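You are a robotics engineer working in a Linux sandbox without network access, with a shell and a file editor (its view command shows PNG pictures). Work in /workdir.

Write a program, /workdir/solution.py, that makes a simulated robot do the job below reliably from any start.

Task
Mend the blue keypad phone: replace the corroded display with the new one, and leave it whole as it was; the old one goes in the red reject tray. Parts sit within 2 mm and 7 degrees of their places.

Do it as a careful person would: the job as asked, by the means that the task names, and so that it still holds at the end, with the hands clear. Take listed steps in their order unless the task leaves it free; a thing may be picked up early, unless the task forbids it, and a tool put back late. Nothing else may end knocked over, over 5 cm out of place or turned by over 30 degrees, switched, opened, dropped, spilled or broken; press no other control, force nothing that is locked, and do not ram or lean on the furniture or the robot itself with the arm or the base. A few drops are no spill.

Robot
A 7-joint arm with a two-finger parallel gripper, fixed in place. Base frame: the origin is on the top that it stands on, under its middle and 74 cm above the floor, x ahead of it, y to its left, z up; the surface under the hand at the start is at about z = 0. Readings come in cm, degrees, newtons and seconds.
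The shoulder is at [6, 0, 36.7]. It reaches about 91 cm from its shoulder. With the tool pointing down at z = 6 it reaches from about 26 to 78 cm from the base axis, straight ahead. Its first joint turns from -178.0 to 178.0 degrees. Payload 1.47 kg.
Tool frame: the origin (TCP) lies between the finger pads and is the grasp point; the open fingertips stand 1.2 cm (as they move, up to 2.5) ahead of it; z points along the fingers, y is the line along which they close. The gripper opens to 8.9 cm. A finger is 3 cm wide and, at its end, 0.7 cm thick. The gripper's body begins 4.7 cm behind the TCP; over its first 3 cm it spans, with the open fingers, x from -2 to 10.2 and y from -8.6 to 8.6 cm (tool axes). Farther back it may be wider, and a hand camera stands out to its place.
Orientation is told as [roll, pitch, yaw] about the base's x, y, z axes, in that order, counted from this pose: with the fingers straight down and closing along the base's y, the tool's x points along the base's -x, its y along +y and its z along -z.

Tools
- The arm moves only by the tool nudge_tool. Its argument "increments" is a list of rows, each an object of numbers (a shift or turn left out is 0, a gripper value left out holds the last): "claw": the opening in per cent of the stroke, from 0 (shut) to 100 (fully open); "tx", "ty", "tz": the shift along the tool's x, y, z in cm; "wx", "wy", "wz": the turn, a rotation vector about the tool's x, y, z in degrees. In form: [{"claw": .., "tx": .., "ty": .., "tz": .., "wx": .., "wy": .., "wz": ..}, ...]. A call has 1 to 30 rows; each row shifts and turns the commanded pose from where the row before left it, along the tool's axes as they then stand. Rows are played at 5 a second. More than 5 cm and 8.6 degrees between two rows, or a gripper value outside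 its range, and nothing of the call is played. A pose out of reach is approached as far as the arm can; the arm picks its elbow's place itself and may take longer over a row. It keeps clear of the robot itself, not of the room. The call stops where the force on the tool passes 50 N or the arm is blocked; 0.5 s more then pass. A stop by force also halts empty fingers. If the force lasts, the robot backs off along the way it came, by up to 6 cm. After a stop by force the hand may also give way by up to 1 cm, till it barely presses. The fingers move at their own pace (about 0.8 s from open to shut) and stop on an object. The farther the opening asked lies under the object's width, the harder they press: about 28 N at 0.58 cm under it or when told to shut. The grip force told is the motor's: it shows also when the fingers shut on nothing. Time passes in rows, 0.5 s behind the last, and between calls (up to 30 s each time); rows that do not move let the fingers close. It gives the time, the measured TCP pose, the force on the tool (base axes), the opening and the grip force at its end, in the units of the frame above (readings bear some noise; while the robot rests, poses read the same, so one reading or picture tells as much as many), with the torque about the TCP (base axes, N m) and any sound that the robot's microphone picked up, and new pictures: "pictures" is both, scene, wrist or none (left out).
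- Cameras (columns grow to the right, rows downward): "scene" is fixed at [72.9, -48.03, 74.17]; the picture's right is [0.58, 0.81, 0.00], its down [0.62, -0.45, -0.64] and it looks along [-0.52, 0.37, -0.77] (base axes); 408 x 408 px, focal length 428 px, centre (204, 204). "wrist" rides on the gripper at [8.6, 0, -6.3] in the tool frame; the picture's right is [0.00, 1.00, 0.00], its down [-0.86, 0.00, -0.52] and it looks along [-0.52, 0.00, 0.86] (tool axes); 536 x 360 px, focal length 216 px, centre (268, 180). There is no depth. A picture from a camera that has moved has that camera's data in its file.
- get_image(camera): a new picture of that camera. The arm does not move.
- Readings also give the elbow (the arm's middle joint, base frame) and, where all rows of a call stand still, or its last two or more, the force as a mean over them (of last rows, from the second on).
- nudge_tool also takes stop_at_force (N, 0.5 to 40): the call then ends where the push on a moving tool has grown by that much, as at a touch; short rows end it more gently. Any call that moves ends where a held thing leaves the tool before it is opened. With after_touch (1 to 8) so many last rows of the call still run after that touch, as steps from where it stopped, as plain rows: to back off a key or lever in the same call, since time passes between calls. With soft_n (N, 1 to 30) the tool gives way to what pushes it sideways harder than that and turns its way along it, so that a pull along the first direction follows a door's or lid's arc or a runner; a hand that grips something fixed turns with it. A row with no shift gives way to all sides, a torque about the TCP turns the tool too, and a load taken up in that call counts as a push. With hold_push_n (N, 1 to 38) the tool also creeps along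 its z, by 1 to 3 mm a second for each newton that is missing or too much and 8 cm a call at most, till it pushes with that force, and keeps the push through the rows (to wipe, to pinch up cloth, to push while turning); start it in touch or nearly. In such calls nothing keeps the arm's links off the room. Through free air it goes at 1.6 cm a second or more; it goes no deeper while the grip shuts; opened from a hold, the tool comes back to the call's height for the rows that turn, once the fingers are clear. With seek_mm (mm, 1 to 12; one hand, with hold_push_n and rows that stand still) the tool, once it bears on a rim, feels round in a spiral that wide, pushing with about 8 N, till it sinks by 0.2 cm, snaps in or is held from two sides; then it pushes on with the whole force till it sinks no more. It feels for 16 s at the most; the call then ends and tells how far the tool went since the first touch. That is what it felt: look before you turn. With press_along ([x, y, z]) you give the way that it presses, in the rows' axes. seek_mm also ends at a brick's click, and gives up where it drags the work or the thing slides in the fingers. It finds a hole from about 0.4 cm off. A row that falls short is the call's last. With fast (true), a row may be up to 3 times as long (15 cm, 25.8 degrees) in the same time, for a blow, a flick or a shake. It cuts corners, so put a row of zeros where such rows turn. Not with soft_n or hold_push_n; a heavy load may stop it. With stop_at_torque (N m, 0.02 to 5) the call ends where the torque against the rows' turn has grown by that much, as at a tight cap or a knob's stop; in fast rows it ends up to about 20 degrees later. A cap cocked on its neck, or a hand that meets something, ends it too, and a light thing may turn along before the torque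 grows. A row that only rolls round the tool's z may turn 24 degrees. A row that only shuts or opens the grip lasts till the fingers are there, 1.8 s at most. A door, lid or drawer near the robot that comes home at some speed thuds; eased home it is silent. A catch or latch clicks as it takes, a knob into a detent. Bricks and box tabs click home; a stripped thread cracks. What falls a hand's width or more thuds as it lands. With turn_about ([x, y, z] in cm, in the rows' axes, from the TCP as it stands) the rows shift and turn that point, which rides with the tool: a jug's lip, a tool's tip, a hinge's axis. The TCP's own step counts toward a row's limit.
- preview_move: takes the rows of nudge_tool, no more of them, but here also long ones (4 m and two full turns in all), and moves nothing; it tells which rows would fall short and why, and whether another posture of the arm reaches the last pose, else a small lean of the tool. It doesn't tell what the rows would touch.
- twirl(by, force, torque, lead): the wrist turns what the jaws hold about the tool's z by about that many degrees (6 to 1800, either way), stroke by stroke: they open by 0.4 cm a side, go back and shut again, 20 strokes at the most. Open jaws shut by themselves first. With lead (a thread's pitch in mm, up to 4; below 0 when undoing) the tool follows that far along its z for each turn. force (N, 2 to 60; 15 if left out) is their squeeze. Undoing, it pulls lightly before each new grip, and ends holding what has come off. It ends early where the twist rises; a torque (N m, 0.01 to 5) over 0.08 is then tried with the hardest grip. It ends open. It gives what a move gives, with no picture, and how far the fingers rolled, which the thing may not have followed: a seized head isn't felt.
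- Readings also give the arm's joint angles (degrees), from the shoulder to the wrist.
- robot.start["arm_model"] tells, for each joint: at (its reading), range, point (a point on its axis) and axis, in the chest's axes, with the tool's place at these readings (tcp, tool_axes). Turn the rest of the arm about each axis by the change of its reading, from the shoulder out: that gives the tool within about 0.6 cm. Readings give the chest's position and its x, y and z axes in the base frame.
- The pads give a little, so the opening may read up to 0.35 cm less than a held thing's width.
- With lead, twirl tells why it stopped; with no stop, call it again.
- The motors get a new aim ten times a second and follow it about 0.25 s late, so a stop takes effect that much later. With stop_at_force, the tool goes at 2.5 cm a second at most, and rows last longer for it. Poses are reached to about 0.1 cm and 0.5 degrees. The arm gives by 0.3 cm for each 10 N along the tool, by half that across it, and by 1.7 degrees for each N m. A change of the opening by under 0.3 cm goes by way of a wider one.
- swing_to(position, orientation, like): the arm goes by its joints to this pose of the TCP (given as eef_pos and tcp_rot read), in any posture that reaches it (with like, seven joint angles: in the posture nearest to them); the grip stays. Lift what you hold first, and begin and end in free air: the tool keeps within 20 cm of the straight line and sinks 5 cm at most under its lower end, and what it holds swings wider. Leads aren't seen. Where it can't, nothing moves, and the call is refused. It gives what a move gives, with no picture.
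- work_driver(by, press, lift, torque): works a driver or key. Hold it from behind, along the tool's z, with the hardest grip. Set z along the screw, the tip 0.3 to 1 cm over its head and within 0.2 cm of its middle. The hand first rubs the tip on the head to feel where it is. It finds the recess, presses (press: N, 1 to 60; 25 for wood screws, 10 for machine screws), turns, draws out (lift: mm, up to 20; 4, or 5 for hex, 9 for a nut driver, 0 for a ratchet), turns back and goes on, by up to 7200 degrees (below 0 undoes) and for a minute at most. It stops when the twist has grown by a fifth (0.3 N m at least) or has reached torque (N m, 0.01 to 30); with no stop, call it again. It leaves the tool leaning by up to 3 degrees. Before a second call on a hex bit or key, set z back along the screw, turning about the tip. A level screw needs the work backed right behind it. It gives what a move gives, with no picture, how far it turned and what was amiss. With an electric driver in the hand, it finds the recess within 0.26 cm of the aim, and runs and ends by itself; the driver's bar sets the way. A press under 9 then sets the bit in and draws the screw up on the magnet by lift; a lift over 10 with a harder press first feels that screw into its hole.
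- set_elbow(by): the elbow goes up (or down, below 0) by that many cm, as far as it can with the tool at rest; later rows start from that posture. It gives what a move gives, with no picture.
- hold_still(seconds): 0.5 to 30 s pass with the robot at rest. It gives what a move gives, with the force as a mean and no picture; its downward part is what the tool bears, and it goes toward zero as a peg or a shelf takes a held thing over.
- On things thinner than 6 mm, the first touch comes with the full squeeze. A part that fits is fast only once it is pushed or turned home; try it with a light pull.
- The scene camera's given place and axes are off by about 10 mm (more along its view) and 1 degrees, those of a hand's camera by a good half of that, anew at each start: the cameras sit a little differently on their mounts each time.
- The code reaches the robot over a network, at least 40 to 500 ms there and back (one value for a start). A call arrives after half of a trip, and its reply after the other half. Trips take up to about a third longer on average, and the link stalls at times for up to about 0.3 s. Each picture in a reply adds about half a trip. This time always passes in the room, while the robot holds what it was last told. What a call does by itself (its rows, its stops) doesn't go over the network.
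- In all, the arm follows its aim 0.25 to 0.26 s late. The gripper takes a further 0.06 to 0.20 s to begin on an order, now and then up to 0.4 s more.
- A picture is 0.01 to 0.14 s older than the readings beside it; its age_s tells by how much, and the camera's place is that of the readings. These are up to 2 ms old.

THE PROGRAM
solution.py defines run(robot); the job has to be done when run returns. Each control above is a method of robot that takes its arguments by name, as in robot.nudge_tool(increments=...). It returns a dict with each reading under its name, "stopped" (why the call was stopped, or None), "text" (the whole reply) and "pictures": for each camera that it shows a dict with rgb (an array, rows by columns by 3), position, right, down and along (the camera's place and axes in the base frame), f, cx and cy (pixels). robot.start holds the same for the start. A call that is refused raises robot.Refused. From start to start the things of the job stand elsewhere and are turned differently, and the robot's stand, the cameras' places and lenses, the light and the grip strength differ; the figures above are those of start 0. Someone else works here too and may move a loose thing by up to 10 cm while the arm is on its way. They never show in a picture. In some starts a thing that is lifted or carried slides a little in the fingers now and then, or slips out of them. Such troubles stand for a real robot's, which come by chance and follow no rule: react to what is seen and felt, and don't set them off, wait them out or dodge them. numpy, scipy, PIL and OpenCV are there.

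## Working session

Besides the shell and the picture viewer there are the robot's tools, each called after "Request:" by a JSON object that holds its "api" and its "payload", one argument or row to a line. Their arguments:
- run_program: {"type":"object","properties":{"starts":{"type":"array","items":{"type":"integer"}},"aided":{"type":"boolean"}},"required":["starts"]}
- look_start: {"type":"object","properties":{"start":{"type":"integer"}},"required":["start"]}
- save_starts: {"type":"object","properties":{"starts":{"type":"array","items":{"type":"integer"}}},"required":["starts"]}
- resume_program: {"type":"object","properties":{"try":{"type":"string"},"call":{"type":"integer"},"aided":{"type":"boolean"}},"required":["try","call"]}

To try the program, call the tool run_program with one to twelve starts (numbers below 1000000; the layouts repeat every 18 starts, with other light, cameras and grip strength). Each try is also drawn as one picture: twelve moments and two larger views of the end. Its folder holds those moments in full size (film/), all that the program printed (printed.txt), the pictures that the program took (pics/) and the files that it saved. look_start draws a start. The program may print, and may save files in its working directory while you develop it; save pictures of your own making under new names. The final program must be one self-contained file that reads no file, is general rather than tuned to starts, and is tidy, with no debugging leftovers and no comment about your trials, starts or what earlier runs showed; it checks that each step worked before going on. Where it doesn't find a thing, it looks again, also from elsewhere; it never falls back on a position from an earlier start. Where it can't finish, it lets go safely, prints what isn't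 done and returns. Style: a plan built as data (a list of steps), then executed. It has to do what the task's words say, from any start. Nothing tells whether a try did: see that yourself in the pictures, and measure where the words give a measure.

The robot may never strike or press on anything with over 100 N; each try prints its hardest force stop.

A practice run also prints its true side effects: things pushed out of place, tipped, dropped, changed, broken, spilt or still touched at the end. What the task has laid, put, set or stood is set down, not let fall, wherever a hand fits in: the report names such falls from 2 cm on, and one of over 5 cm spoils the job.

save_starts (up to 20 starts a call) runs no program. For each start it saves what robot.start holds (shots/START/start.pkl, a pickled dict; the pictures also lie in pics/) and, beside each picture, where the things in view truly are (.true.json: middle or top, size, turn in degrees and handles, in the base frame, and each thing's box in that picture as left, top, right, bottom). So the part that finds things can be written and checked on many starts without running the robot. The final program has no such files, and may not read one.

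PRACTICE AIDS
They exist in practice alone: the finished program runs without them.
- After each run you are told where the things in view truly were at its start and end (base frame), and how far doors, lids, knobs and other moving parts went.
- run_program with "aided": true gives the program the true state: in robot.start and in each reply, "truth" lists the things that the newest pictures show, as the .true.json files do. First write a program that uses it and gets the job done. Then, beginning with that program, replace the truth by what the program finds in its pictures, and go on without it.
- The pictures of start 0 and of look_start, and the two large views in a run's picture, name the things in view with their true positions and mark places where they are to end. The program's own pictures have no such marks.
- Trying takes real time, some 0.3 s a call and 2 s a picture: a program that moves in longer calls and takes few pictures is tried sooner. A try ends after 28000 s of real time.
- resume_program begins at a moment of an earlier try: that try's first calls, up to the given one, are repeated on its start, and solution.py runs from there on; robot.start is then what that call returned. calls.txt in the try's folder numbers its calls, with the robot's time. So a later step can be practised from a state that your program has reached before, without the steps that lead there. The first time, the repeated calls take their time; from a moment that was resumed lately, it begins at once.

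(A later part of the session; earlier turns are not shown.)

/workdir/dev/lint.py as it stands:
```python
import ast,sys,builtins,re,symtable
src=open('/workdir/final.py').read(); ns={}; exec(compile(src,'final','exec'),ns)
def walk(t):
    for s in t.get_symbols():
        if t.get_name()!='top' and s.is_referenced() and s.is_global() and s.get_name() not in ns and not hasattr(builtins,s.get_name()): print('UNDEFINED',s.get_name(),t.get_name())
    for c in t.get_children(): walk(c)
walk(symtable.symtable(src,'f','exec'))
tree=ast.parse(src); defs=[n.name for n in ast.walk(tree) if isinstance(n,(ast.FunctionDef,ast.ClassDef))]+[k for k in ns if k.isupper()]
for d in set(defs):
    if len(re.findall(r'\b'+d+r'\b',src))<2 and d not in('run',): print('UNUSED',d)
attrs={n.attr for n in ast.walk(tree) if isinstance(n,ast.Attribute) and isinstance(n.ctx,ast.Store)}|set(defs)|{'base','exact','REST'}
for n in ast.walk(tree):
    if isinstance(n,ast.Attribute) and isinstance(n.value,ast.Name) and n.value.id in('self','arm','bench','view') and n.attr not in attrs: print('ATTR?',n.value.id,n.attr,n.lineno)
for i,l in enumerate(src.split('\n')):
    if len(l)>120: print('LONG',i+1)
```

```bash
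cd /workdir && grep -A14 "c356 cpu  86.   look_at" runs/064_start18/log.txt | cut -c1-220; grep -l "leant\|arm was blocked" runs/*/log.txt; sed -n 1,41p src/p3.py; sed -n 56,118p src/p3.py; ls runs/064_start18/film; sed -n '/ c359 /,/ c375 /p' runs/064_start18/log.txt | grep -v "track\|search" | cut -c1-200
```

```text
[  687 c356 cpu  86]   look_at (20.00 14.00 0.00 yaw -0.5 tilt 0.0) 18 ('(15.98 11.96 17.99 yaw -0.3 tilt 0.2)', 'psi -2')
[  687 c356 cpu  86]     search grey inner housing  TRUE (-0.22 -13.41 0.00 yaw 0.5 tilt 0)
[  687 c356 cpu  87]     track grey inner housing 1 q 0.35 (-1.39 -13.52 0.23 yaw 11.6 tilt 11.7) from (-0.28 -13.35 0.00 yaw 0.8 tilt 0.0) TRUE (-0.22 -13.41 0.00 yaw 0.5 tilt 0)
[  697 c359 cpu  87]       EVENT stopped in row 2: the arm was blocked (forearm on something outside); the commanded pose is now the measured one ['the forearm leant on something, up to 134 N']
[  698 c360 cpu  87] PRINT Trying again: the hand did not get where it was sent.
[  700 c361 cpu  87]       ELBOW [-14. -43. -71. 157. -54.  54.  44.] 59.33 -> [-50. -19. -33. 161. -19.  37.  19.] [0.2, 2.66, 66.08]  [-0.01  0.01  0.02]
[  702 c362 cpu  87]       joints [-50. -36. -26. 146. -16.  67.  16.]
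[  704 c363 cpu  87]       swing [-81.   0.   0. 160.   0.  20.   0.] [-78. -32.  -2. 147.  -1.  65.   2.] 
[  708 c365 cpu  88]       joints [-52.   8.  13. 155.  -5.  17.  -5.]
[  709 c367 cpu  88]       picture wrist 
[  709 c367 cpu  88]   look_at (-0.28 -13.35 0.00 yaw -0.5 tilt 0.0) 10 ('(-2.20 -11.24 10.07 yaw -30.6 tilt 0.4)', 'psi 8')
[  709 c367 cpu  88]     search grey inner housing  TRUE (-0.22 -13.41 0.00 yaw 0.5 tilt 0)
[  709 c367 cpu  88]     track grey inner housing 1 q 0.19 (-0.78 -13.22 -0.29 yaw 0.4 tilt 9.3) from (-0.28 -13.35 0.00 yaw 0.8 tilt 0.0) TRUE (-0.22 -13.41 0.00 yaw 0.5 tilt 0)
[  709 c368 cpu  88]       picture scene 
[  709 c368 cpu  88]     search grey inner housing  TRUE (-0.22 -13.41 0.00 yaw 0.5 tilt 0)
runs/017_start16/log.txt
runs/033_start2/log.txt
runs/041_start63/log.txt
runs/046_start45/log.txt
runs/054_start135/log.txt
runs/055_start145/log.txt
runs/057_start4/log.txt
runs/064_start18/log.txt


# ---------------------------------------------------------------- the hand, its reach and its room

STROKE = 8.9
SHOULDER = np.array([6.0, 0.0, 36.7])
DOWN = pose(roll=180)
SINK = np.array([0, 0, -1.0])
HAND = [((-2.2, 2.2), (-4.8, 4.8), (-8, -4.7)), ((-3.2, 3.2), (-4.8, 4.8), (-14, -8)),      # palm
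        ((-5.2, -2), (-1.9, 1.9), (-13.2, -7.7)), ((-1, 1), (-5.9, 5.9), (-16.2, -14)),    # fittings
        ((7, 10.6), (-1.6, 1.6), (-9.3, -5.5)), ((3, 8), (-0.7, 0.7), (-12.5, -7.7)),      # camera
        ((-4.2, 4.2), (-1.8, 1.8), (-30, -12)), ((-1.8, 1.8), (-4.2, 4.2), (-30, -12))]    # wrist
FINGER = [(1.5, 0.7, 0, 1.2), (1.5, 1.3, 1.2, 3.7), (1.2, 2.7, 3.7, 4.8), (1.2, 4.1, 4.8, 8.5)]
PLATFORM = np.array([(-13.2, 13.2), (-12.2, 21.4), (6.5, 10)])
PEDESTAL = [PLATFORM, ((-9, 9), (-9, 9), (0, 6.5)), ((0, 12), (-6, 6), (10, 45))]
Boxes = namedtuple("Boxes", "centres axes halves")


def fingertip(width):
    """How far the fingertips stand ahead of the TCP at this opening."""
    return np.interp(width, [0, 2.67, 4.01, 4.87, 5.81, 7.1, STROKE], [2.43, 2.5, 2.42, 2.33, 2.15, 1.85, 1.22])


def fingers(width):
    tip, gap = fingertip(width), width / 2
    return [((-half, half), span(side * gap, side * (gap + thickness)), (tip - back, tip - front))
            for side in (-1, 1) for half, thickness, front, back in FINGER]


def corners(extent):
    return np.array(list(itertools.product(*extent)), float)


def boxes(frames, extents, margin=0.0):
    """The boxes that these extents make in each of the frames."""
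    frames, extents = np.reshape(frames, (-1, 4, 4)), np.asarray(extents, float)
    return Boxes(place(frames, extents.mean(axis=2)).reshape(-1, 3),
                 frames[:, :3, :3].repeat(len(extents), axis=0),
                 np.tile(np.ptp(extents, axis=2) / 2 + margin, (len(frames), 1)))




def in_reach(frames):
    """Whether the arm can fold enough for each tool pose, without its elbow sticking far out behind."""
    upper_arm, forearm, hand, wrist_offset = 29.8, 35.1, 24.7, 7.6
    axis = frames[:, :3, 2]
    wrist = frames[:, :3, 3] - hand * axis - SHOULDER
    aside = wrist - axis * (wrist * axis).sum(axis=1, keepdims=True)
    wrist -= wrist_offset * aside / np.linalg.norm(aside, axis=1, keepdims=True)
    gap = np.linalg.norm(wrist, axis=1)
    bend = np.arccos(np.clip((upper_arm ** 2 + gap ** 2 - forearm ** 2) / (2 * upper_arm * gap), -1, 1))
    overhang = -upper_arm * np.cos(np.arcsin(wrist[:, 2] / gap) + bend)
    return (gap > 14.1) & (gap < 61) & (overhang < 12) & (np.abs(polar(frames)[:, 5]) < 168)


# ---------------------------------------------------------------- ways for the hand

def polar(frames):
    """Bearing, radius and height about the first joint, two leans, and the camera's turn from outward."""
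    x, y = frames[..., 0, 3] - SHOULDER[0], frames[..., 1, 3] - SHOULDER[1]
    bearing = np.degrees(np.arctan2(y, x))[..., None]
    turns = Rotation.from_matrix((twist(bearing * [0, 0, 0, 0, 0, -1]) @ frames @ DOWN)[..., :3, :3])
    return np.concatenate([bearing, np.stack([np.hypot(x, y), frames[..., 2, 3]], axis=-1),
                           turns.as_euler("XYZ", degrees=True)], axis=-1)


def from_polar(stations):
    swing = Rotation.from_rotvec(stations[..., :1] * [0, 0, 1], degrees=True)
    points = swing.apply(stations[..., [1, 0, 2]] * [1, 0, 1]) + SHOULDER * [1, 1, 0]
    turns = swing * Rotation.from_euler("XYZ", stations[..., 3:], degrees=True)
    return twist(np.concatenate([points, turns.as_rotvec(degrees=True)], axis=-1)) @ DOWN


def effort(first, second):
    """Length of the way between polar stations, with four degrees counting as a centimetre."""
    change = second - first
    arc = np.radians(change[..., 0]) * np.maximum(first[..., 1], second[..., 1])
    turn = np.linalg.norm(change[..., 3:] + change[..., :1] * [0, 0, 1], axis=-1)
    return np.maximum(np.hypot(arc, np.hypot(change[..., 1], change[..., 2])), turn / 4)


def steps(first, second):
    """Closely spaced stations that lead from the first one to the second."""
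    return np.linspace(first, second, int(1.25 * effort(first, second)) + 2)[1:]


def legs(stations):
    return [from_polar(steps(*ends)) for ends in zip(stations, stations[1:]) if effort(*ends) > 0.01]


def plain_routes(first, last, rise):
    """Routes between two stations: the direct one first, then higher and farther from the base."""
    routes = {}
    for lift, radius in itertools.product((-50, 0, rise / 2, rise), (0, 20, 23, 27, 33)):
        level = max(first[2], last[2]) + lift
        out, back = (np.r_[end[0], max(end[1], radius), max(end[2], level), end[3:]] for end in (first, last))
        for turn in ([], [np.r_[out[:3], back[3:]]], [np.r_[back[:3], out[3:]]]):
            stations = np.array([first, out, *turn, back, last])
            routes[stations.tobytes()] = stations
    return sorted(routes.values(), key=lambda route: effort(route[:-1], route[1:]).sum() + 3 * route[:, 2].max())


def winding_route(first, last, rise, is_free):
00_0s.png
01_39s.png
02_82s.png
03_124s.png
04_180s.png
05_253s.png
06_396s.png
07_546s.png
08_704s.png
09_789s.png
10_900s.png
11_992s.png
[  697 c359 cpu  87]       EVENT stopped in row 2: the arm was blocked (forearm on something outside); the commanded pose is now the measured one ['the forearm leant on something, up to 134 N']
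[  698 c360 cpu  87] PRINT Trying again: the hand did not get where it was sent.
[  700 c361 cpu  87]       ELBOW [-14. -43. -71. 157. -54.  54.  44.] 59.33 -> [-50. -19. -33. 161. -19.  37.  19.] [0.2, 2.66, 66.08]  [-0.01  0.01  0.02]
[  702 c362 cpu  87]       joints [-50. -36. -26. 146. -16.  67.  16.]
[  704 c363 cpu  87]       swing [-81.   0.   0. 160.   0.  20.   0.] [-78. -32.  -2. 147.  -1.  65.   2.] 
[  708 c365 cpu  88]       joints [-52.   8.  13. 155.  -5.  17.  -5.]
[  709 c367 cpu  88]       picture wrist 
[  709 c367 cpu  88]   look_at (-0.28 -13.35 0.00 yaw -0.5 tilt 0.0) 10 ('(-2.20 -11.24 10.07 yaw -30.6 tilt 0.4)', 'psi 8')
[  709 c368 cpu  88]       picture scene 
[  714 c369 cpu  89]       joints [-42. -21.  24. 164.  15.  36.  -1.]
[  715 c371 cpu  89]       picture wrist 
[  715 c371 cpu  89]   look_at (0.00 0.00 0.00 yaw -0.5 tilt 0.0) 18 ('(-1.95 0.01 17.83 yaw -30.5 tilt 0.2)', 'psi -10')
[  719 c372 cpu  90]       joints [-39.   7.  29. 137.  -6.  38.  -5.]
[  720 c374 cpu  90]       picture wrist 
[  720 c374 cpu  90]   look_at (17.00 3.00 0.00 yaw -0.5 tilt 0.0) 18 ('(13.00 2.99 18.02 yaw -0.5 tilt 0.4)', 'psi 9')
[  726 c376 cpu  90]       joints [-64. -34.   9. 174.   7.  40.  -2.]
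[  727 c378 cpu  90]       picture wrist 
[  727 c378 cpu  90]   look_at (-20.00 0.00 0.00 yaw -0.5 tilt 0.0) 18 ('(-16.21 -9.75 17.97 yaw -60.6 tilt 0.4)', 'psi -3')
[  731 c379 cpu  91]       joints [-55.   8.  14. 154.  -7.  18.  -5.]
[  732 c381 cpu  91]       picture wrist 
[  732 c381 cpu  91]   look_at (-0.14 -14.56 -0.40 yaw -0.5 tilt 0.0) 10 ('(-2.40 -12.72 10.20 yaw -30.7 tilt 0.2)', 'psi 10')
[  736 c382 cpu  92]       joints [-53. -10.  17. 154.   5.  35. -10.]
[  737 c384 cpu  92]       picture wrist 
[  737 c384 cpu  92]   look_at (0.00 -12.00 0.00 yaw -0.5 tilt 0.0) 18 ('(-1.76 -10.02 18.08 yaw -30.2 tilt 0.3)', 'psi 7')
[  741 c385 cpu  93]       joints [-71. -32.   4. 173.   4.  39. -10.]
[  742 c387 cpu  93]       picture wrist 
[  742 c387 cpu  93]   look_at (-20.00 -12.00 0.00 yaw -0.5 tilt 0.0) 18 ('(-19.95 -11.96 17.69 yaw -60.5 tilt 0.2)', 'psi 7')
[  746 c388 cpu  94]       joints [-54.   8.  14. 155.  -7.  17.  -4.]
[  747 c390 cpu  94]       picture wrist 
[  747 c390 cpu  94]   look_at (-0.36 -13.49 0.58 yaw -0.5 tilt 0.0) 10 ('(-2.40 -11.43 9.94 yaw -30.7 tilt 0.1)', 'psi 9')
[  751 c391 cpu  95]       joints [-47.  13.  22. 128.  -8.  40.  11.]
[  752 c393 cpu  95]       picture wrist 
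[  752 c393 cpu  95]   look_at (17.00 -12.00 0.00 yaw -0.5 tilt 0.0) 18 ('(13.01 -9.77 17.87 yaw -30.3 tilt 0.2)', 'psi -5')
[  757 c394 cpu  97]       joints [-42.  -0.  26. 166.   0.  15.  13.]
[  758 c396 cpu  97]       picture wrist 
[  758 c396 cpu  97]   look_at (2.51 -0.02 0.62 yaw -0.5 tilt 0.0) 10 ('(-1.40 1.85 10.15 yaw -30.3 tilt 0.2)', 'psi -13')
[  762 c397 cpu  98]       joints [-54.   7.  14. 156.  -5.  18.  -6.]
[  764 c399 cpu  98]       picture wrist 
[  764 c399 cpu  98]   look_at (-0.60 -13.52 -0.18 yaw -0.5 tilt 0.0) 10 ('(-2.70 -11.46 10.17 yaw -30.7 tilt 0.2)', 'psi 9')
[  769 c401 cpu  98]       joints [-32.  12.  35. 132. -11.  39.  11.]
[  770 c403 cpu  98]       picture wrist 
[  770 c403 cpu  99]   look_at (20.00 14.00 0.00 yaw -0.5 tilt 0.0) 18 ('(16.00 12.01 18.05 yaw -0.5 tilt 0.3)', 'psi -3')
[  779 c406 cpu  99]       joints [-104.  -32.  -13.  172.  -11.   40.   13.]
[  780 c408 cpu  99]       picture wrist 
[  780 c408 cpu 100]   look_at (-35.00 0.00 0.00 yaw -0.5 tilt 0.0) 18 ('(-39.10 -11.93 18.01 yaw -120.3 tilt 0.3)', 'psi -6')
[  789 c411 cpu 101]       joints [-50.   7.  11. 156.  -5.  17.  -5.]
[  790 c413 cpu 101]       picture wrist 
[  790 c413 cpu 101]   look_at (-0.68 -13.05 -0.99 yaw -0.5 tilt 0.0) 10 ('(-2.71 -11.00 9.90 yaw -30.7 tilt 0.0)', 'psi 8')
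[  796 c415 cpu 102]       joints [-30.  29.  22. 106. -14.  48.  -0.]
[  797 c417 cpu 102]       picture wrist 
[  797 c417 cpu 102]   look_at (30.00 0.00 0.00 yaw -0.5 tilt 0.0) 18 ('(26.01 0.01 18.04 yaw -0.6 tilt 0.1)', 'psi 10')
[  803 c419 cpu 103]       joints [-51.   8.  10. 155.  -4.  18.  -7.]
[  804 c421 cpu 103]       picture wrist 
[  804 c421 cpu 103]   look_at (-1.14 -14.36 1.75 yaw -0.5 tilt 0.0) 10 ('(-3.04 -12.32 9.96 yaw -30.5 tilt 0.2)', 'psi 11')
[  807 c422 cpu 104] PRINT Trying again: the inner housing was not found.
[  808 c423 cpu 104]       joints [-50.   8.  10. 155.  -5.  18.  -5.]
[  810 c425 cpu 104]       picture wrist 
[  810 c425 cpu 104]   look_at (-0.28 -13.35 0.00 yaw -0.5 tilt 0.0) 10 ('(-2.20 -11.29 10.03 yaw -30.5 tilt 0.2)', 'psi 8')
[  810 c426 cpu 105]       picture scene 
[  814 c427 cpu 105]       joints [-41. -21.  23. 164.  14.  36.  -0.]
[  816 c429 cpu 105]       picture wrist 
[  816 c429 cpu 105]   look_at (0.00 0.00 0.00 yaw -0.5 tilt 0.0) 18 ('(-2.07 -0.05 17.92 yaw -30.5 tilt 0.1)', 'psi -10')
[  819 c430 cpu 106]       joints [-37.   6.  28. 137.  -5.  37.  -6.]
[  821 c432 cpu 106]       picture wrist 
[  821 c432 cpu 106]   look_at (17.00 3.00 0.00 yaw -0.5 tilt 0.0) 18 ('(13.12 3.14 18.17 yaw -0.5 tilt 0.4)', 'psi 9')
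[  826 c434 cpu 107]       joints [-63. -32.   7. 173.   6.  39.  -2.]
[  827 c436 cpu 107]       picture wrist 
[  827 c436 cpu 107]   look_at (-20.00 0.00 0.00 yaw -0.5 tilt 0.0) 18 ('(-16.14 -10.20 17.85 yaw -60.7 tilt 0.2)', 'psi -3')
[  831 c437 cpu 108]       joints [-53.   8.  14. 155.  -6.  18.  -4.]
[  833 c439 cpu 108]       picture wrist 
[  833 c439 cpu 108]   look_at (-0.13 -13.21 -0.21 yaw -0.5 tilt 0.0) 10 ('(-2.23 -11.16 10.13 yaw -30.2 tilt 0.1)', 'psi 9')
[  836 c440 cpu 109]       joints [-51. -10.  16. 155.   5.  34. -10.]
[  837 c442 cpu 109]       picture wrist 
[  837 c442 cpu 109]   look_at (0.00 -12.00 0.00 yaw -0.5 tilt 0.0) 18 ('(-1.99 -9.80 17.96 yaw -30.7 tilt 0.0)', 'psi 6')
[  841 c443 cpu 110]       joints [-70. -32.   3. 173.   2.  39. -10.]
[  843 c445 cpu 110]       picture wrist 
[  843 c445 cpu 110]   look_at (-20.00 -12.00 0.00 yaw -0.5 tilt 0.0) 18 ('(-20.04 -12.28 17.84 yaw -60.3 tilt 0.1)', 'psi 8')
[  846 c446 cpu 111]       joints [-53.   8.  14. 155.  -6.  18.  -3.]
[  848 c448 cpu 111]       picture wrist 
[  848 c448 cpu 111]   look_at (-0.30 -13.36 0.32 yaw -0.5 tilt 0.0) 10 ('(-2.18 -11.05 9.97 yaw -30.8 tilt 0.1)', 'psi 8')
[  852 c449 cpu 111]       joints [-46.  13.  21. 128.  -7.  40.  10.]
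[  853 c451 cpu 111]       picture wrist 
[  853 c451 cpu 112]   look_at (17.00 -12.00 0.00 yaw -0.5 tilt 0.0) 18 ('(13.02 -10.18 18.22 yaw -30.4 tilt 0.2)', 'psi -4')
[  857 c452 cpu 112]       joints [-56.   6.  14. 158.  -5.  16.  -7.]
[  858 c454 cpu 112]       picture wrist 
[  858 c454 cpu 112]   look_at (-2.33 -13.41 2.10 yaw -0.5 tilt 0.0) 10 ('(-4.39 -11.18 9.84 yaw -30.4 tilt 0.4)', 'psi 11')
[  864 c456 cpu 113]       joints [-33.  12.  35. 132. -11.  39.  10.]
[  865 c458 cpu 113]       picture wrist 
[  865 c458 cpu 113]   look_at (20.00 14.00 0.00 yaw -0.5 tilt 0.0) 18 ('(16.02 11.83 18.07 yaw -0.6 tilt 0.1)', 'psi -3')
[  874 c461 cpu 114]       joints [-103.  -32.  -14.  172.  -11.   40.   14.]
[  875 c463 cpu 114]       picture wrist 
[  875 c463 cpu 114]   look_at (-35.00 0.00 0.00 yaw -0.5 tilt 0.0) 18 ('(-39.00 -11.93 18.02 yaw -120.4 tilt 0.2)', 'psi -6')
[  884 c465 cpu 116]       joints [-53.  13.  14. 147.  -9.  21.  -2.]
[  886 c467 cpu 116]       picture wrist 
[  886 c467 cpu 116]   look_at (5.37 -16.01 5.35 yaw -0.5 tilt 0.0) 10 ('(1.44 -13.80 10.16 yaw -30.3 tilt 0.4)', 'psi 8')
[  891 c469 cpu 117]       joints [-32.  30.  25. 105. -15.  48.  -0.]
[  892 c471 cpu 117]       picture wrist 
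[  892 c471 cpu 117]   look_at (30.00 0.00 0.00 yaw -0.5 tilt 0.0) 18 ('(26.11 0.02 18.01 yaw -0.4 tilt 0.5)', 'psi 10')
[  898 c473 cpu 118]       joints [-53.   8.  12. 154.  -6.  18.  -5.]
[  900 c475 cpu 118]       picture wrist 
[  900 c475 cpu 118]   look_at (-0.59 -13.97 0.82 yaw -0.5 tilt 0.0) 10 ('(-2.52 -11.99 10.05 yaw -30.5 tilt 0.3)', 'psi 10')
[  902 c476 cpu 118] PRINT Trying again: the inner housing was not found.
[  904 c477 cpu 118]       joints [-52.   8.  12. 155.  -6.  17.  -4.]
[  905 c479 cpu 118]       picture wrist 
[  905 c479 cpu 119]   look_at (-0.28 -13.35 0.00 yaw -0.5 tilt 0.0) 10 ('(-2.28 -11.32 10.03 yaw -30.5 tilt 0.2)', 'psi 8')
[  905 c480 cpu 119]       picture scene 
[  909 c481 cpu 119]       joints [-41. -22.  24. 164.  14.  36.  -1.]
[  911 c483 cpu 119]       picture wrist 
[  911 c483 cpu 120]   look_at (0.00 0.00 0.00 yaw -0.5 tilt 0.0) 18 ('(-2.13 -0.00 17.98 yaw -30.5 tilt 0.2)', 'psi -10')
[  915 c484 cpu 120]       joints [-38.   6.  29. 137.  -4.  38.  -6.]
[  916 c486 cpu 120]       picture wrist 
[  916 c486 cpu 121]   look_at (17.00 3.00 0.00 yaw -0.5 tilt 0.0) 18 ('(12.92 3.09 18.10 yaw -0.6 tilt 0.3)', 'psi 9')
[  922 c488 cpu 121]       joints [-63. -33.   8. 173.   6.  40.  -2.]
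[  923 c490 cpu 121]       picture wrist 
[  923 c490 cpu 121]   look_at (-20.00 0.00 0.00 yaw -0.5 tilt 0.0) 18 ('(-16.03 -10.07 18.11 yaw -60.2 tilt 0.5)', 'psi -3')
[  927 c491 cpu 122]       joints [-54.   8.  14. 155.  -7.  17.  -3.]
[  928 c493 cpu 122]       picture wrist 
[  928 c493 cpu 122]   look_at (-0.23 -13.26 -0.02 yaw -0.5 tilt 0.0) 10 ('(-2.22 -11.20 9.89 yaw -30.7 tilt 0.2)', 'psi 8')
[  931 c494 cpu 123]       joints [-52. -10.  16. 154.   5.  35. -10.]
[  933 c496 cpu 123]       picture wrist 
[  933 c496 cpu 123]   look_at (0.00 -12.00 0.00 yaw -0.5 tilt 0.0) 18 ('(-1.71 -10.04 18.07 yaw -30.3 tilt 0.3)', 'psi 6')
[  936 c497 cpu 124]       joints [-71. -34.   4. 174.   4.  39. -10.]
[  938 c499 cpu 124]       picture wrist 
[  938 c499 cpu 124]   look_at (-20.00 -12.00 0.00 yaw -0.5 tilt 0.0) 18 ('(-20.19 -11.75 17.80 yaw -60.3 tilt 0.3)', 'psi 8')
[  942 c500 cpu 125]       joints [-55.   8.  14. 155.  -6.  18.  -4.]
[  943 c502 cpu 125]       picture wrist 
[  943 c502 cpu 125]   look_at (-0.36 -13.46 0.57 yaw -0.5 tilt 0.0) 10 ('(-2.35 -11.69 10.12 yaw -31.0 tilt 0.1)', 'psi 9')
[  948 c503 cpu 125]       joints [-47.  13.  23. 128.  -8.  40.  10.]
[  950 c505 cpu 125]       picture wrist 
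[  950 c505 cpu 125]   look_at (17.00 -12.00 0.00 yaw -0.5 tilt 0.0) 18 ('(13.23 -9.76 18.08 yaw -30.1 tilt 0.0)', 'psi -5')
[  955 c506 cpu 126]       joints [-31.  11.  34. 132. -10.  39.  11.]
[  957 c508 cpu 126]       picture wrist 
[  957 c508 cpu 126]   look_at (20.00 14.00 0.00 yaw -0.5 tilt 0.0) 18 ('(15.89 12.04 18.03 yaw -0.9 tilt 0.2)', 'psi -3')
[  965 c511 cpu 127]       joints [-104.  -31.  -13.  172.  -10.   39.   14.]
[  966 c513 cpu 127]       picture wrist 
[  966 c513 cpu 127]   look_at (-35.00 0.00 0.00 yaw -0.5 tilt 0.0) 18 ('(-38.84 -12.19 17.93 yaw -120.6 tilt 0.2)', 'psi -7')
[  974 c515 cpu 129]       joints [-50.   8.  11. 155.  -6.  17.  -4.]
[  976 c517 cpu 129]       picture wrist 
[  976 c517 cpu 129]   look_at (-0.28 -13.11 -1.26 yaw -0.5 tilt 0.0) 10 ('(-2.17 -11.06 10.05 yaw -30.3 tilt 0.3)', 'psi 8')
[  981 c519 cpu 130]       joints [-31.  29.  23. 106. -15.  48.   0.]
[  983 c521 cpu 130]       picture wrist 
[  983 c521 cpu 130]   look_at (30.00 0.00 0.00 yaw -0.5 tilt 0.0) 18 ('(26.04 -0.12 17.91 yaw -0.6 tilt 0.0)', 'psi 10')
[  989 c523 cpu 130]       joints [-51.   6.  11. 156.  -5.  18.  -5.]
[  990 c525 cpu 130]       picture wrist 
[  990 c525 cpu 131]   look_at (-0.56 -13.00 0.53 yaw -0.5 tilt 0.0) 10 ('(-2.64 -10.95 10.25 yaw -30.4 tilt 0.4)', 'psi 8')
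[  992 c526 cpu 131] PRINT Stopped: the inner housing was not found.
[  992 c526 cpu 131] PRINT Not done: snap the inner housing back; peek.
[  992 c526 cpu 131] END
```

```bash
cd /workdir && ls && wc -l src/* && cat dev/build.sh && cat src/p1*
```

```text
a.png
b.png
dev
final.py
m_2.png
m_scene.png
m_wrist.png
pics
runs
shots
solution.py
src
start0
  185 src/p1.py
  291 src/p2.py
  298 src/p3.py
  360 src/p4.py
  578 src/p5.py
 1712 total
#!/bin/bash
cd /workdir; cat src/p[1-5].py > final.py
if [ "$1" = final ]; then cp final.py solution.py; else cat final.py dev/wrap.py "$@" > solution.py; fi
python -c "import ast;ast.parse(open('solution.py').read())" && wc -l final.py
python dev/lint.py
"""Mend the blue keypad phone: swap its corroded display for the new one and close it again.

Lengths are in cm, angles in degrees and forces in newtons.  Poses are 4 x 4 matrices in the
robot's base frame.  The frame of a thing lies in the middle of its underside, with x along it.
"""
import contextlib
import itertools
from collections import namedtuple

import cv2
import numpy as np
from scipy.optimize import least_squares
from scipy.spatial.transform import Rotation

RANDOM = np.random.default_rng(1)


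class Trouble(Exception):
    """Something that keeps a step from being done."""


class Slip(Trouble):
    """The held part has left the fingers."""


class Lost(Trouble):
    """A thing was not found, wherever it was looked for."""


# ---------------------------------------------------------------- poses

def twist(vector):
    """Pose(s) from a shift and a rotation vector."""
    vector = np.asarray(vector, float)
    result = np.zeros(vector.shape[:-1] + (4, 4))
    result[..., :3, :3] = Rotation.from_rotvec(vector[..., 3:], degrees=True).as_matrix()
    result[..., :3, 3] = vector[..., :3]
    result[..., 3, 3] = 1
    return result


def pose(x=0.0, y=0.0, z=0.0, roll=0.0, pitch=0.0, yaw=0.0):
    return twist([x, y, z, roll, pitch, yaw])


def inverse(frame):
    return np.linalg.inv(frame)


def offset(origin, frame):
    """Shift and rotation vector that lead from origin to frame, in origin's axes."""
    step = inverse(origin) @ frame
    return np.r_[step[:3, 3], Rotation.from_matrix(step[:3, :3]).as_rotvec(degrees=True)]


def place(frame, points):
    """Points given in a frame (or in many frames), seen from outside it."""
    return points @ np.swapaxes(frame[..., :3, :3], -1, -2) + frame[..., None, :3, 3]


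def raised(frame, height):
    return pose(z=height) @ frame


def heading(frame):
    return np.degrees(np.arctan2(frame[1, 0], frame[0, 0]))


def tilt(frame):
    return np.degrees(np.arccos(min(1.0, abs(frame[2, 2]))))


def levelled(frame, height=0.0):
    return pose(frame[0, 3], frame[1, 3], height, yaw=heading(frame))


def distance(first, second):
    return np.linalg.norm(first[:3, 3] - second[:3, 3])


# ---------------------------------------------------------------- what the things look like

# A block's top shows its colour.  Its outline is "sharp" (good for measuring), "faint" or None.
Block = namedtuple("Block", "colour x y z outline corner", defaults=("sharp", 0.0))


def spaced(low, high, step):
    """Middles of equal cells, about one step long, between low and high."""
    count = max(1, int(round((high - low) / step)))
    return low + (np.arange(count) + 0.5) * (high - low) / count


def rim(block, step):
    """Points along the outline of a block, each with its outward direction."""
    (x0, x1), (y0, y1), corner = block.x, block.y, block.corner
    if 2 * corner >= x1 - x0 - 1e-6:
        angles = np.radians(np.arange(0, 360, 45))
        return [((x0 + x1) / 2 + corner * c, (y0 + y1) / 2 + corner * s, c, s)
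                for c, s in zip(np.cos(angles), np.sin(angles))]
    cut = max(corner, 0.15)
    along = spaced(x0 + cut, x1 - cut, step) if x1 - x0 > 2 * cut else []
    across = spaced(y0 + cut, y1 - cut, 0.7 * step) if y1 - y0 > 2 * cut else []
    return ([(x, y, 0, side) for x in along for y, side in ((y0, -1), (y1, 1))]
            + [(x, y, side, 0) for y in across for x, side in ((x0, -1), (x1, 1))])


class Shape:
    """A thing made of blocks: coloured spots and edges to see it by, and solids to keep clear of."""

    def __init__(self, blocks, clue, step, solids=None, frame=np.eye(4)):
        self.clue, self.frame = clue, frame
        self.solids = np.array([block[1:4] for block in solids or blocks if block.z[1] > block.z[0]])
        spots, colours, edges = [], [], []
        for index, block in enumerate(blocks):
            grain = step / 2 if block.colour == clue and np.ptp(block.x) < 2 * step else step
            for x, y in itertools.product(spaced(*block.x, grain), spaced(*block.y, grain)):
                covered = any(b.x[0] - 0.1 < x < b.x[1] + 0.1 and b.y[0] - 0.1 < y < b.y[1] + 0.1
                              for b in blocks[index + 1:])
                if block.colour and not covered:
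                    spots.append((x, y, block.z[1]))
                    colours.append(block.colour)
            for x, y, out_x, out_y in rim(block, 0.7 * step) if block.outline else []:
                wall, sharp = block.z[1] - block.z[0], block.outline == "sharp"
                edges.append((x, y, block.z[1], out_x, out_y, -wall, sharp, index))
                if wall:
                    edges.append((x, y, block.z[0], out_x, out_y, wall, sharp, index))
        edges = np.array(edges)
        self.spots, self.colours = place(frame, np.array(spots)), np.array(colours)
        self.edges = place(frame, edges[:, :3])
        self.outward = np.c_[edges[:, 3:5], np.zeros(len(edges))] @ frame[:3, :3].T
        self.along = np.cross(frame[:3, 2], self.outward)
        self.wall = edges[:, 5]
        self.sharp = edges[:, 6] > 0
        self.block = edges[:, 7]


def span(first, second):
    return min(first, second), max(first, second)


def slots(height):
    return [Block(None, (x - 0.07, x + 0.07), (-0.65, 0.65), (height, height), "faint")
            for x in (-4.7, -4.3, -3.9, -3.5, -3.1)]


CORNERS = list(itertools.product((-1, 1), repeat=2))
PLATE = Block("dark", (-9, 9), (-5, 5), (0, 0.7), corner=0.6)
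SCREWS = [Block(None, span(7.82 * a, 8.4 * a), span(3.82 * b, 4.4 * b), (0.83, 0.83), corner=0.29)
          for a, b in CORNERS]
GUIDES = [Block("amber", span(x0 * a, x1 * a), span(y0 * b, y1 * b), (1.76, 1.76))
          for x0, x1, y0, y1 in ((6.21, 6.66, 1.12, 2.75), (4.53, 6.16, 2.78, 3.25)) for a, b in CORNERS]
FASCIA = Block(None, (-6.1, 6.1), (-2.7, 2.7), (0.8, 2.0), None)
KEYPAD = Block(None, (0.3, 4.9), (-2.1, 2.1), (2.0, 2.5), None)
PINS = [Block(None, (x - 0.15, x + 0.15), (y - 0.15, y + 0.15), (2.0, 2.8), None)
        for x, y in ((-0.3, 1.7), (5.3, -1.3))]
LID = Block("blue", (-6.1, 6.1), (-2.7, 2.7), (0.07, 0.7), corner=0.8)
TAB = Block("orange", (1.39, 2.14), (-1.03, 1.03), (0.47, 0.47))

PHONE = Shape([PLATE] + SCREWS + [LID._replace(z=(3.37, 4.0))], "blue", 1.0,
              [PLATE, FASCIA, KEYPAD] + PINS + [guide._replace(z=(0.8, 1.8)) for guide in GUIDES])
COVER = Shape([LID, Block("light", (0.7, 3.2), (-0.15, 0.15), (0.8, 0.8), "faint")] + slots(0.8), "blue", 0.8)
HOUSING = Shape([Block("grey", (-6.1, 6.1), (-2.7, 2.7), (-0.1, 1.34), corner=0.8),
                 Block(None, (-0.9, -0.06), (-1.9, 1.9), (1.4, 1.9), None),
                 Block("purple", (-0.06, 4.5), (-1.9, 1.9), (1.4, 1.87))] + slots(1.4), "purple", 0.8)
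BOARD = Shape([Block("red", (-5.5, 5.7), (-2.25, 2.25), (0, 0.04)),
               Block("light", (-2.2, 0.2), (-1.9, 0.7), (0.32, 0.32)),
               Block("light", (1.1, 3.7), (0.06, 1.75), (0.26, 0.26)),
               Block(None, (-4.7, -2.9), (-0.9, 0.9), (0.1, 0.6), None),
               Block("dark", (-4.2, -3.4), (-0.4, 0.4), (0.6, 0.6), None)], "red", 0.7)
OLD_DISPLAY = Shape([Block("stained", (-2.2, 2.2), (-1.9, 1.9), (-0.03, 0.41)), TAB], "orange", 0.5)
NEW_DISPLAY = Shape([Block("light", (-2.2, 2.2), (-1.9, 1.9), (-0.03, 0.41)), TAB], "orange", 0.5)
LOOK_ALIKE = {OLD_DISPLAY: NEW_DISPLAY, NEW_DISPLAY: OLD_DISPLAY}
STAND = Shape([Block("light", (-3.5, 3.5), (-3.0, 3.0), (0, 0.5)),
               Block("light", (-1.6, 1.6), (-1.2, 1.2), (0.5, 1.1))], "light", 1.0)
TRAY = Shape([Block("red", (-6, 6), (-4.5, 4.5), (0, 2.0), corner=1.0)], "red", 1.0,
             [Block(None, (-6, 6), (-4.5, 4.5), (0, 0.4))]
             + [Block(None, span(5.6 * a, 6 * a), (-4.5, 4.5), (0, 2.0)) for a in (-1, 1)]
             + [Block(None, (-6, 6), span(4.1 * a, 4.5 * a), (0, 2.0)) for a in (-1, 1)])
LEAFLET = Shape([Block("table", (-21, 21), (-3, 0), (0, 0), None),
                 Block("paper", (-21, 21), (0.1, 9.7), (0, 0), "faint"),
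                 Block("dark", (-14.5, -5.3), (3.3, 6.7), (0, 0), None),
                 Block("blue", (-13.5, -6.7), (5.5, 7.7), (0, 0), None),
                 Block("dark", (4.0, 16.3), (1.4, 8.2), (0, 0)),
                 Block("blue", (5.9, 14.3), (2.9, 6.7), (0, 0))], "blue", 1.2,
                [Block(None, (-21, 21), (0, 30.5), (-8, 0))], pose(roll=61))
```

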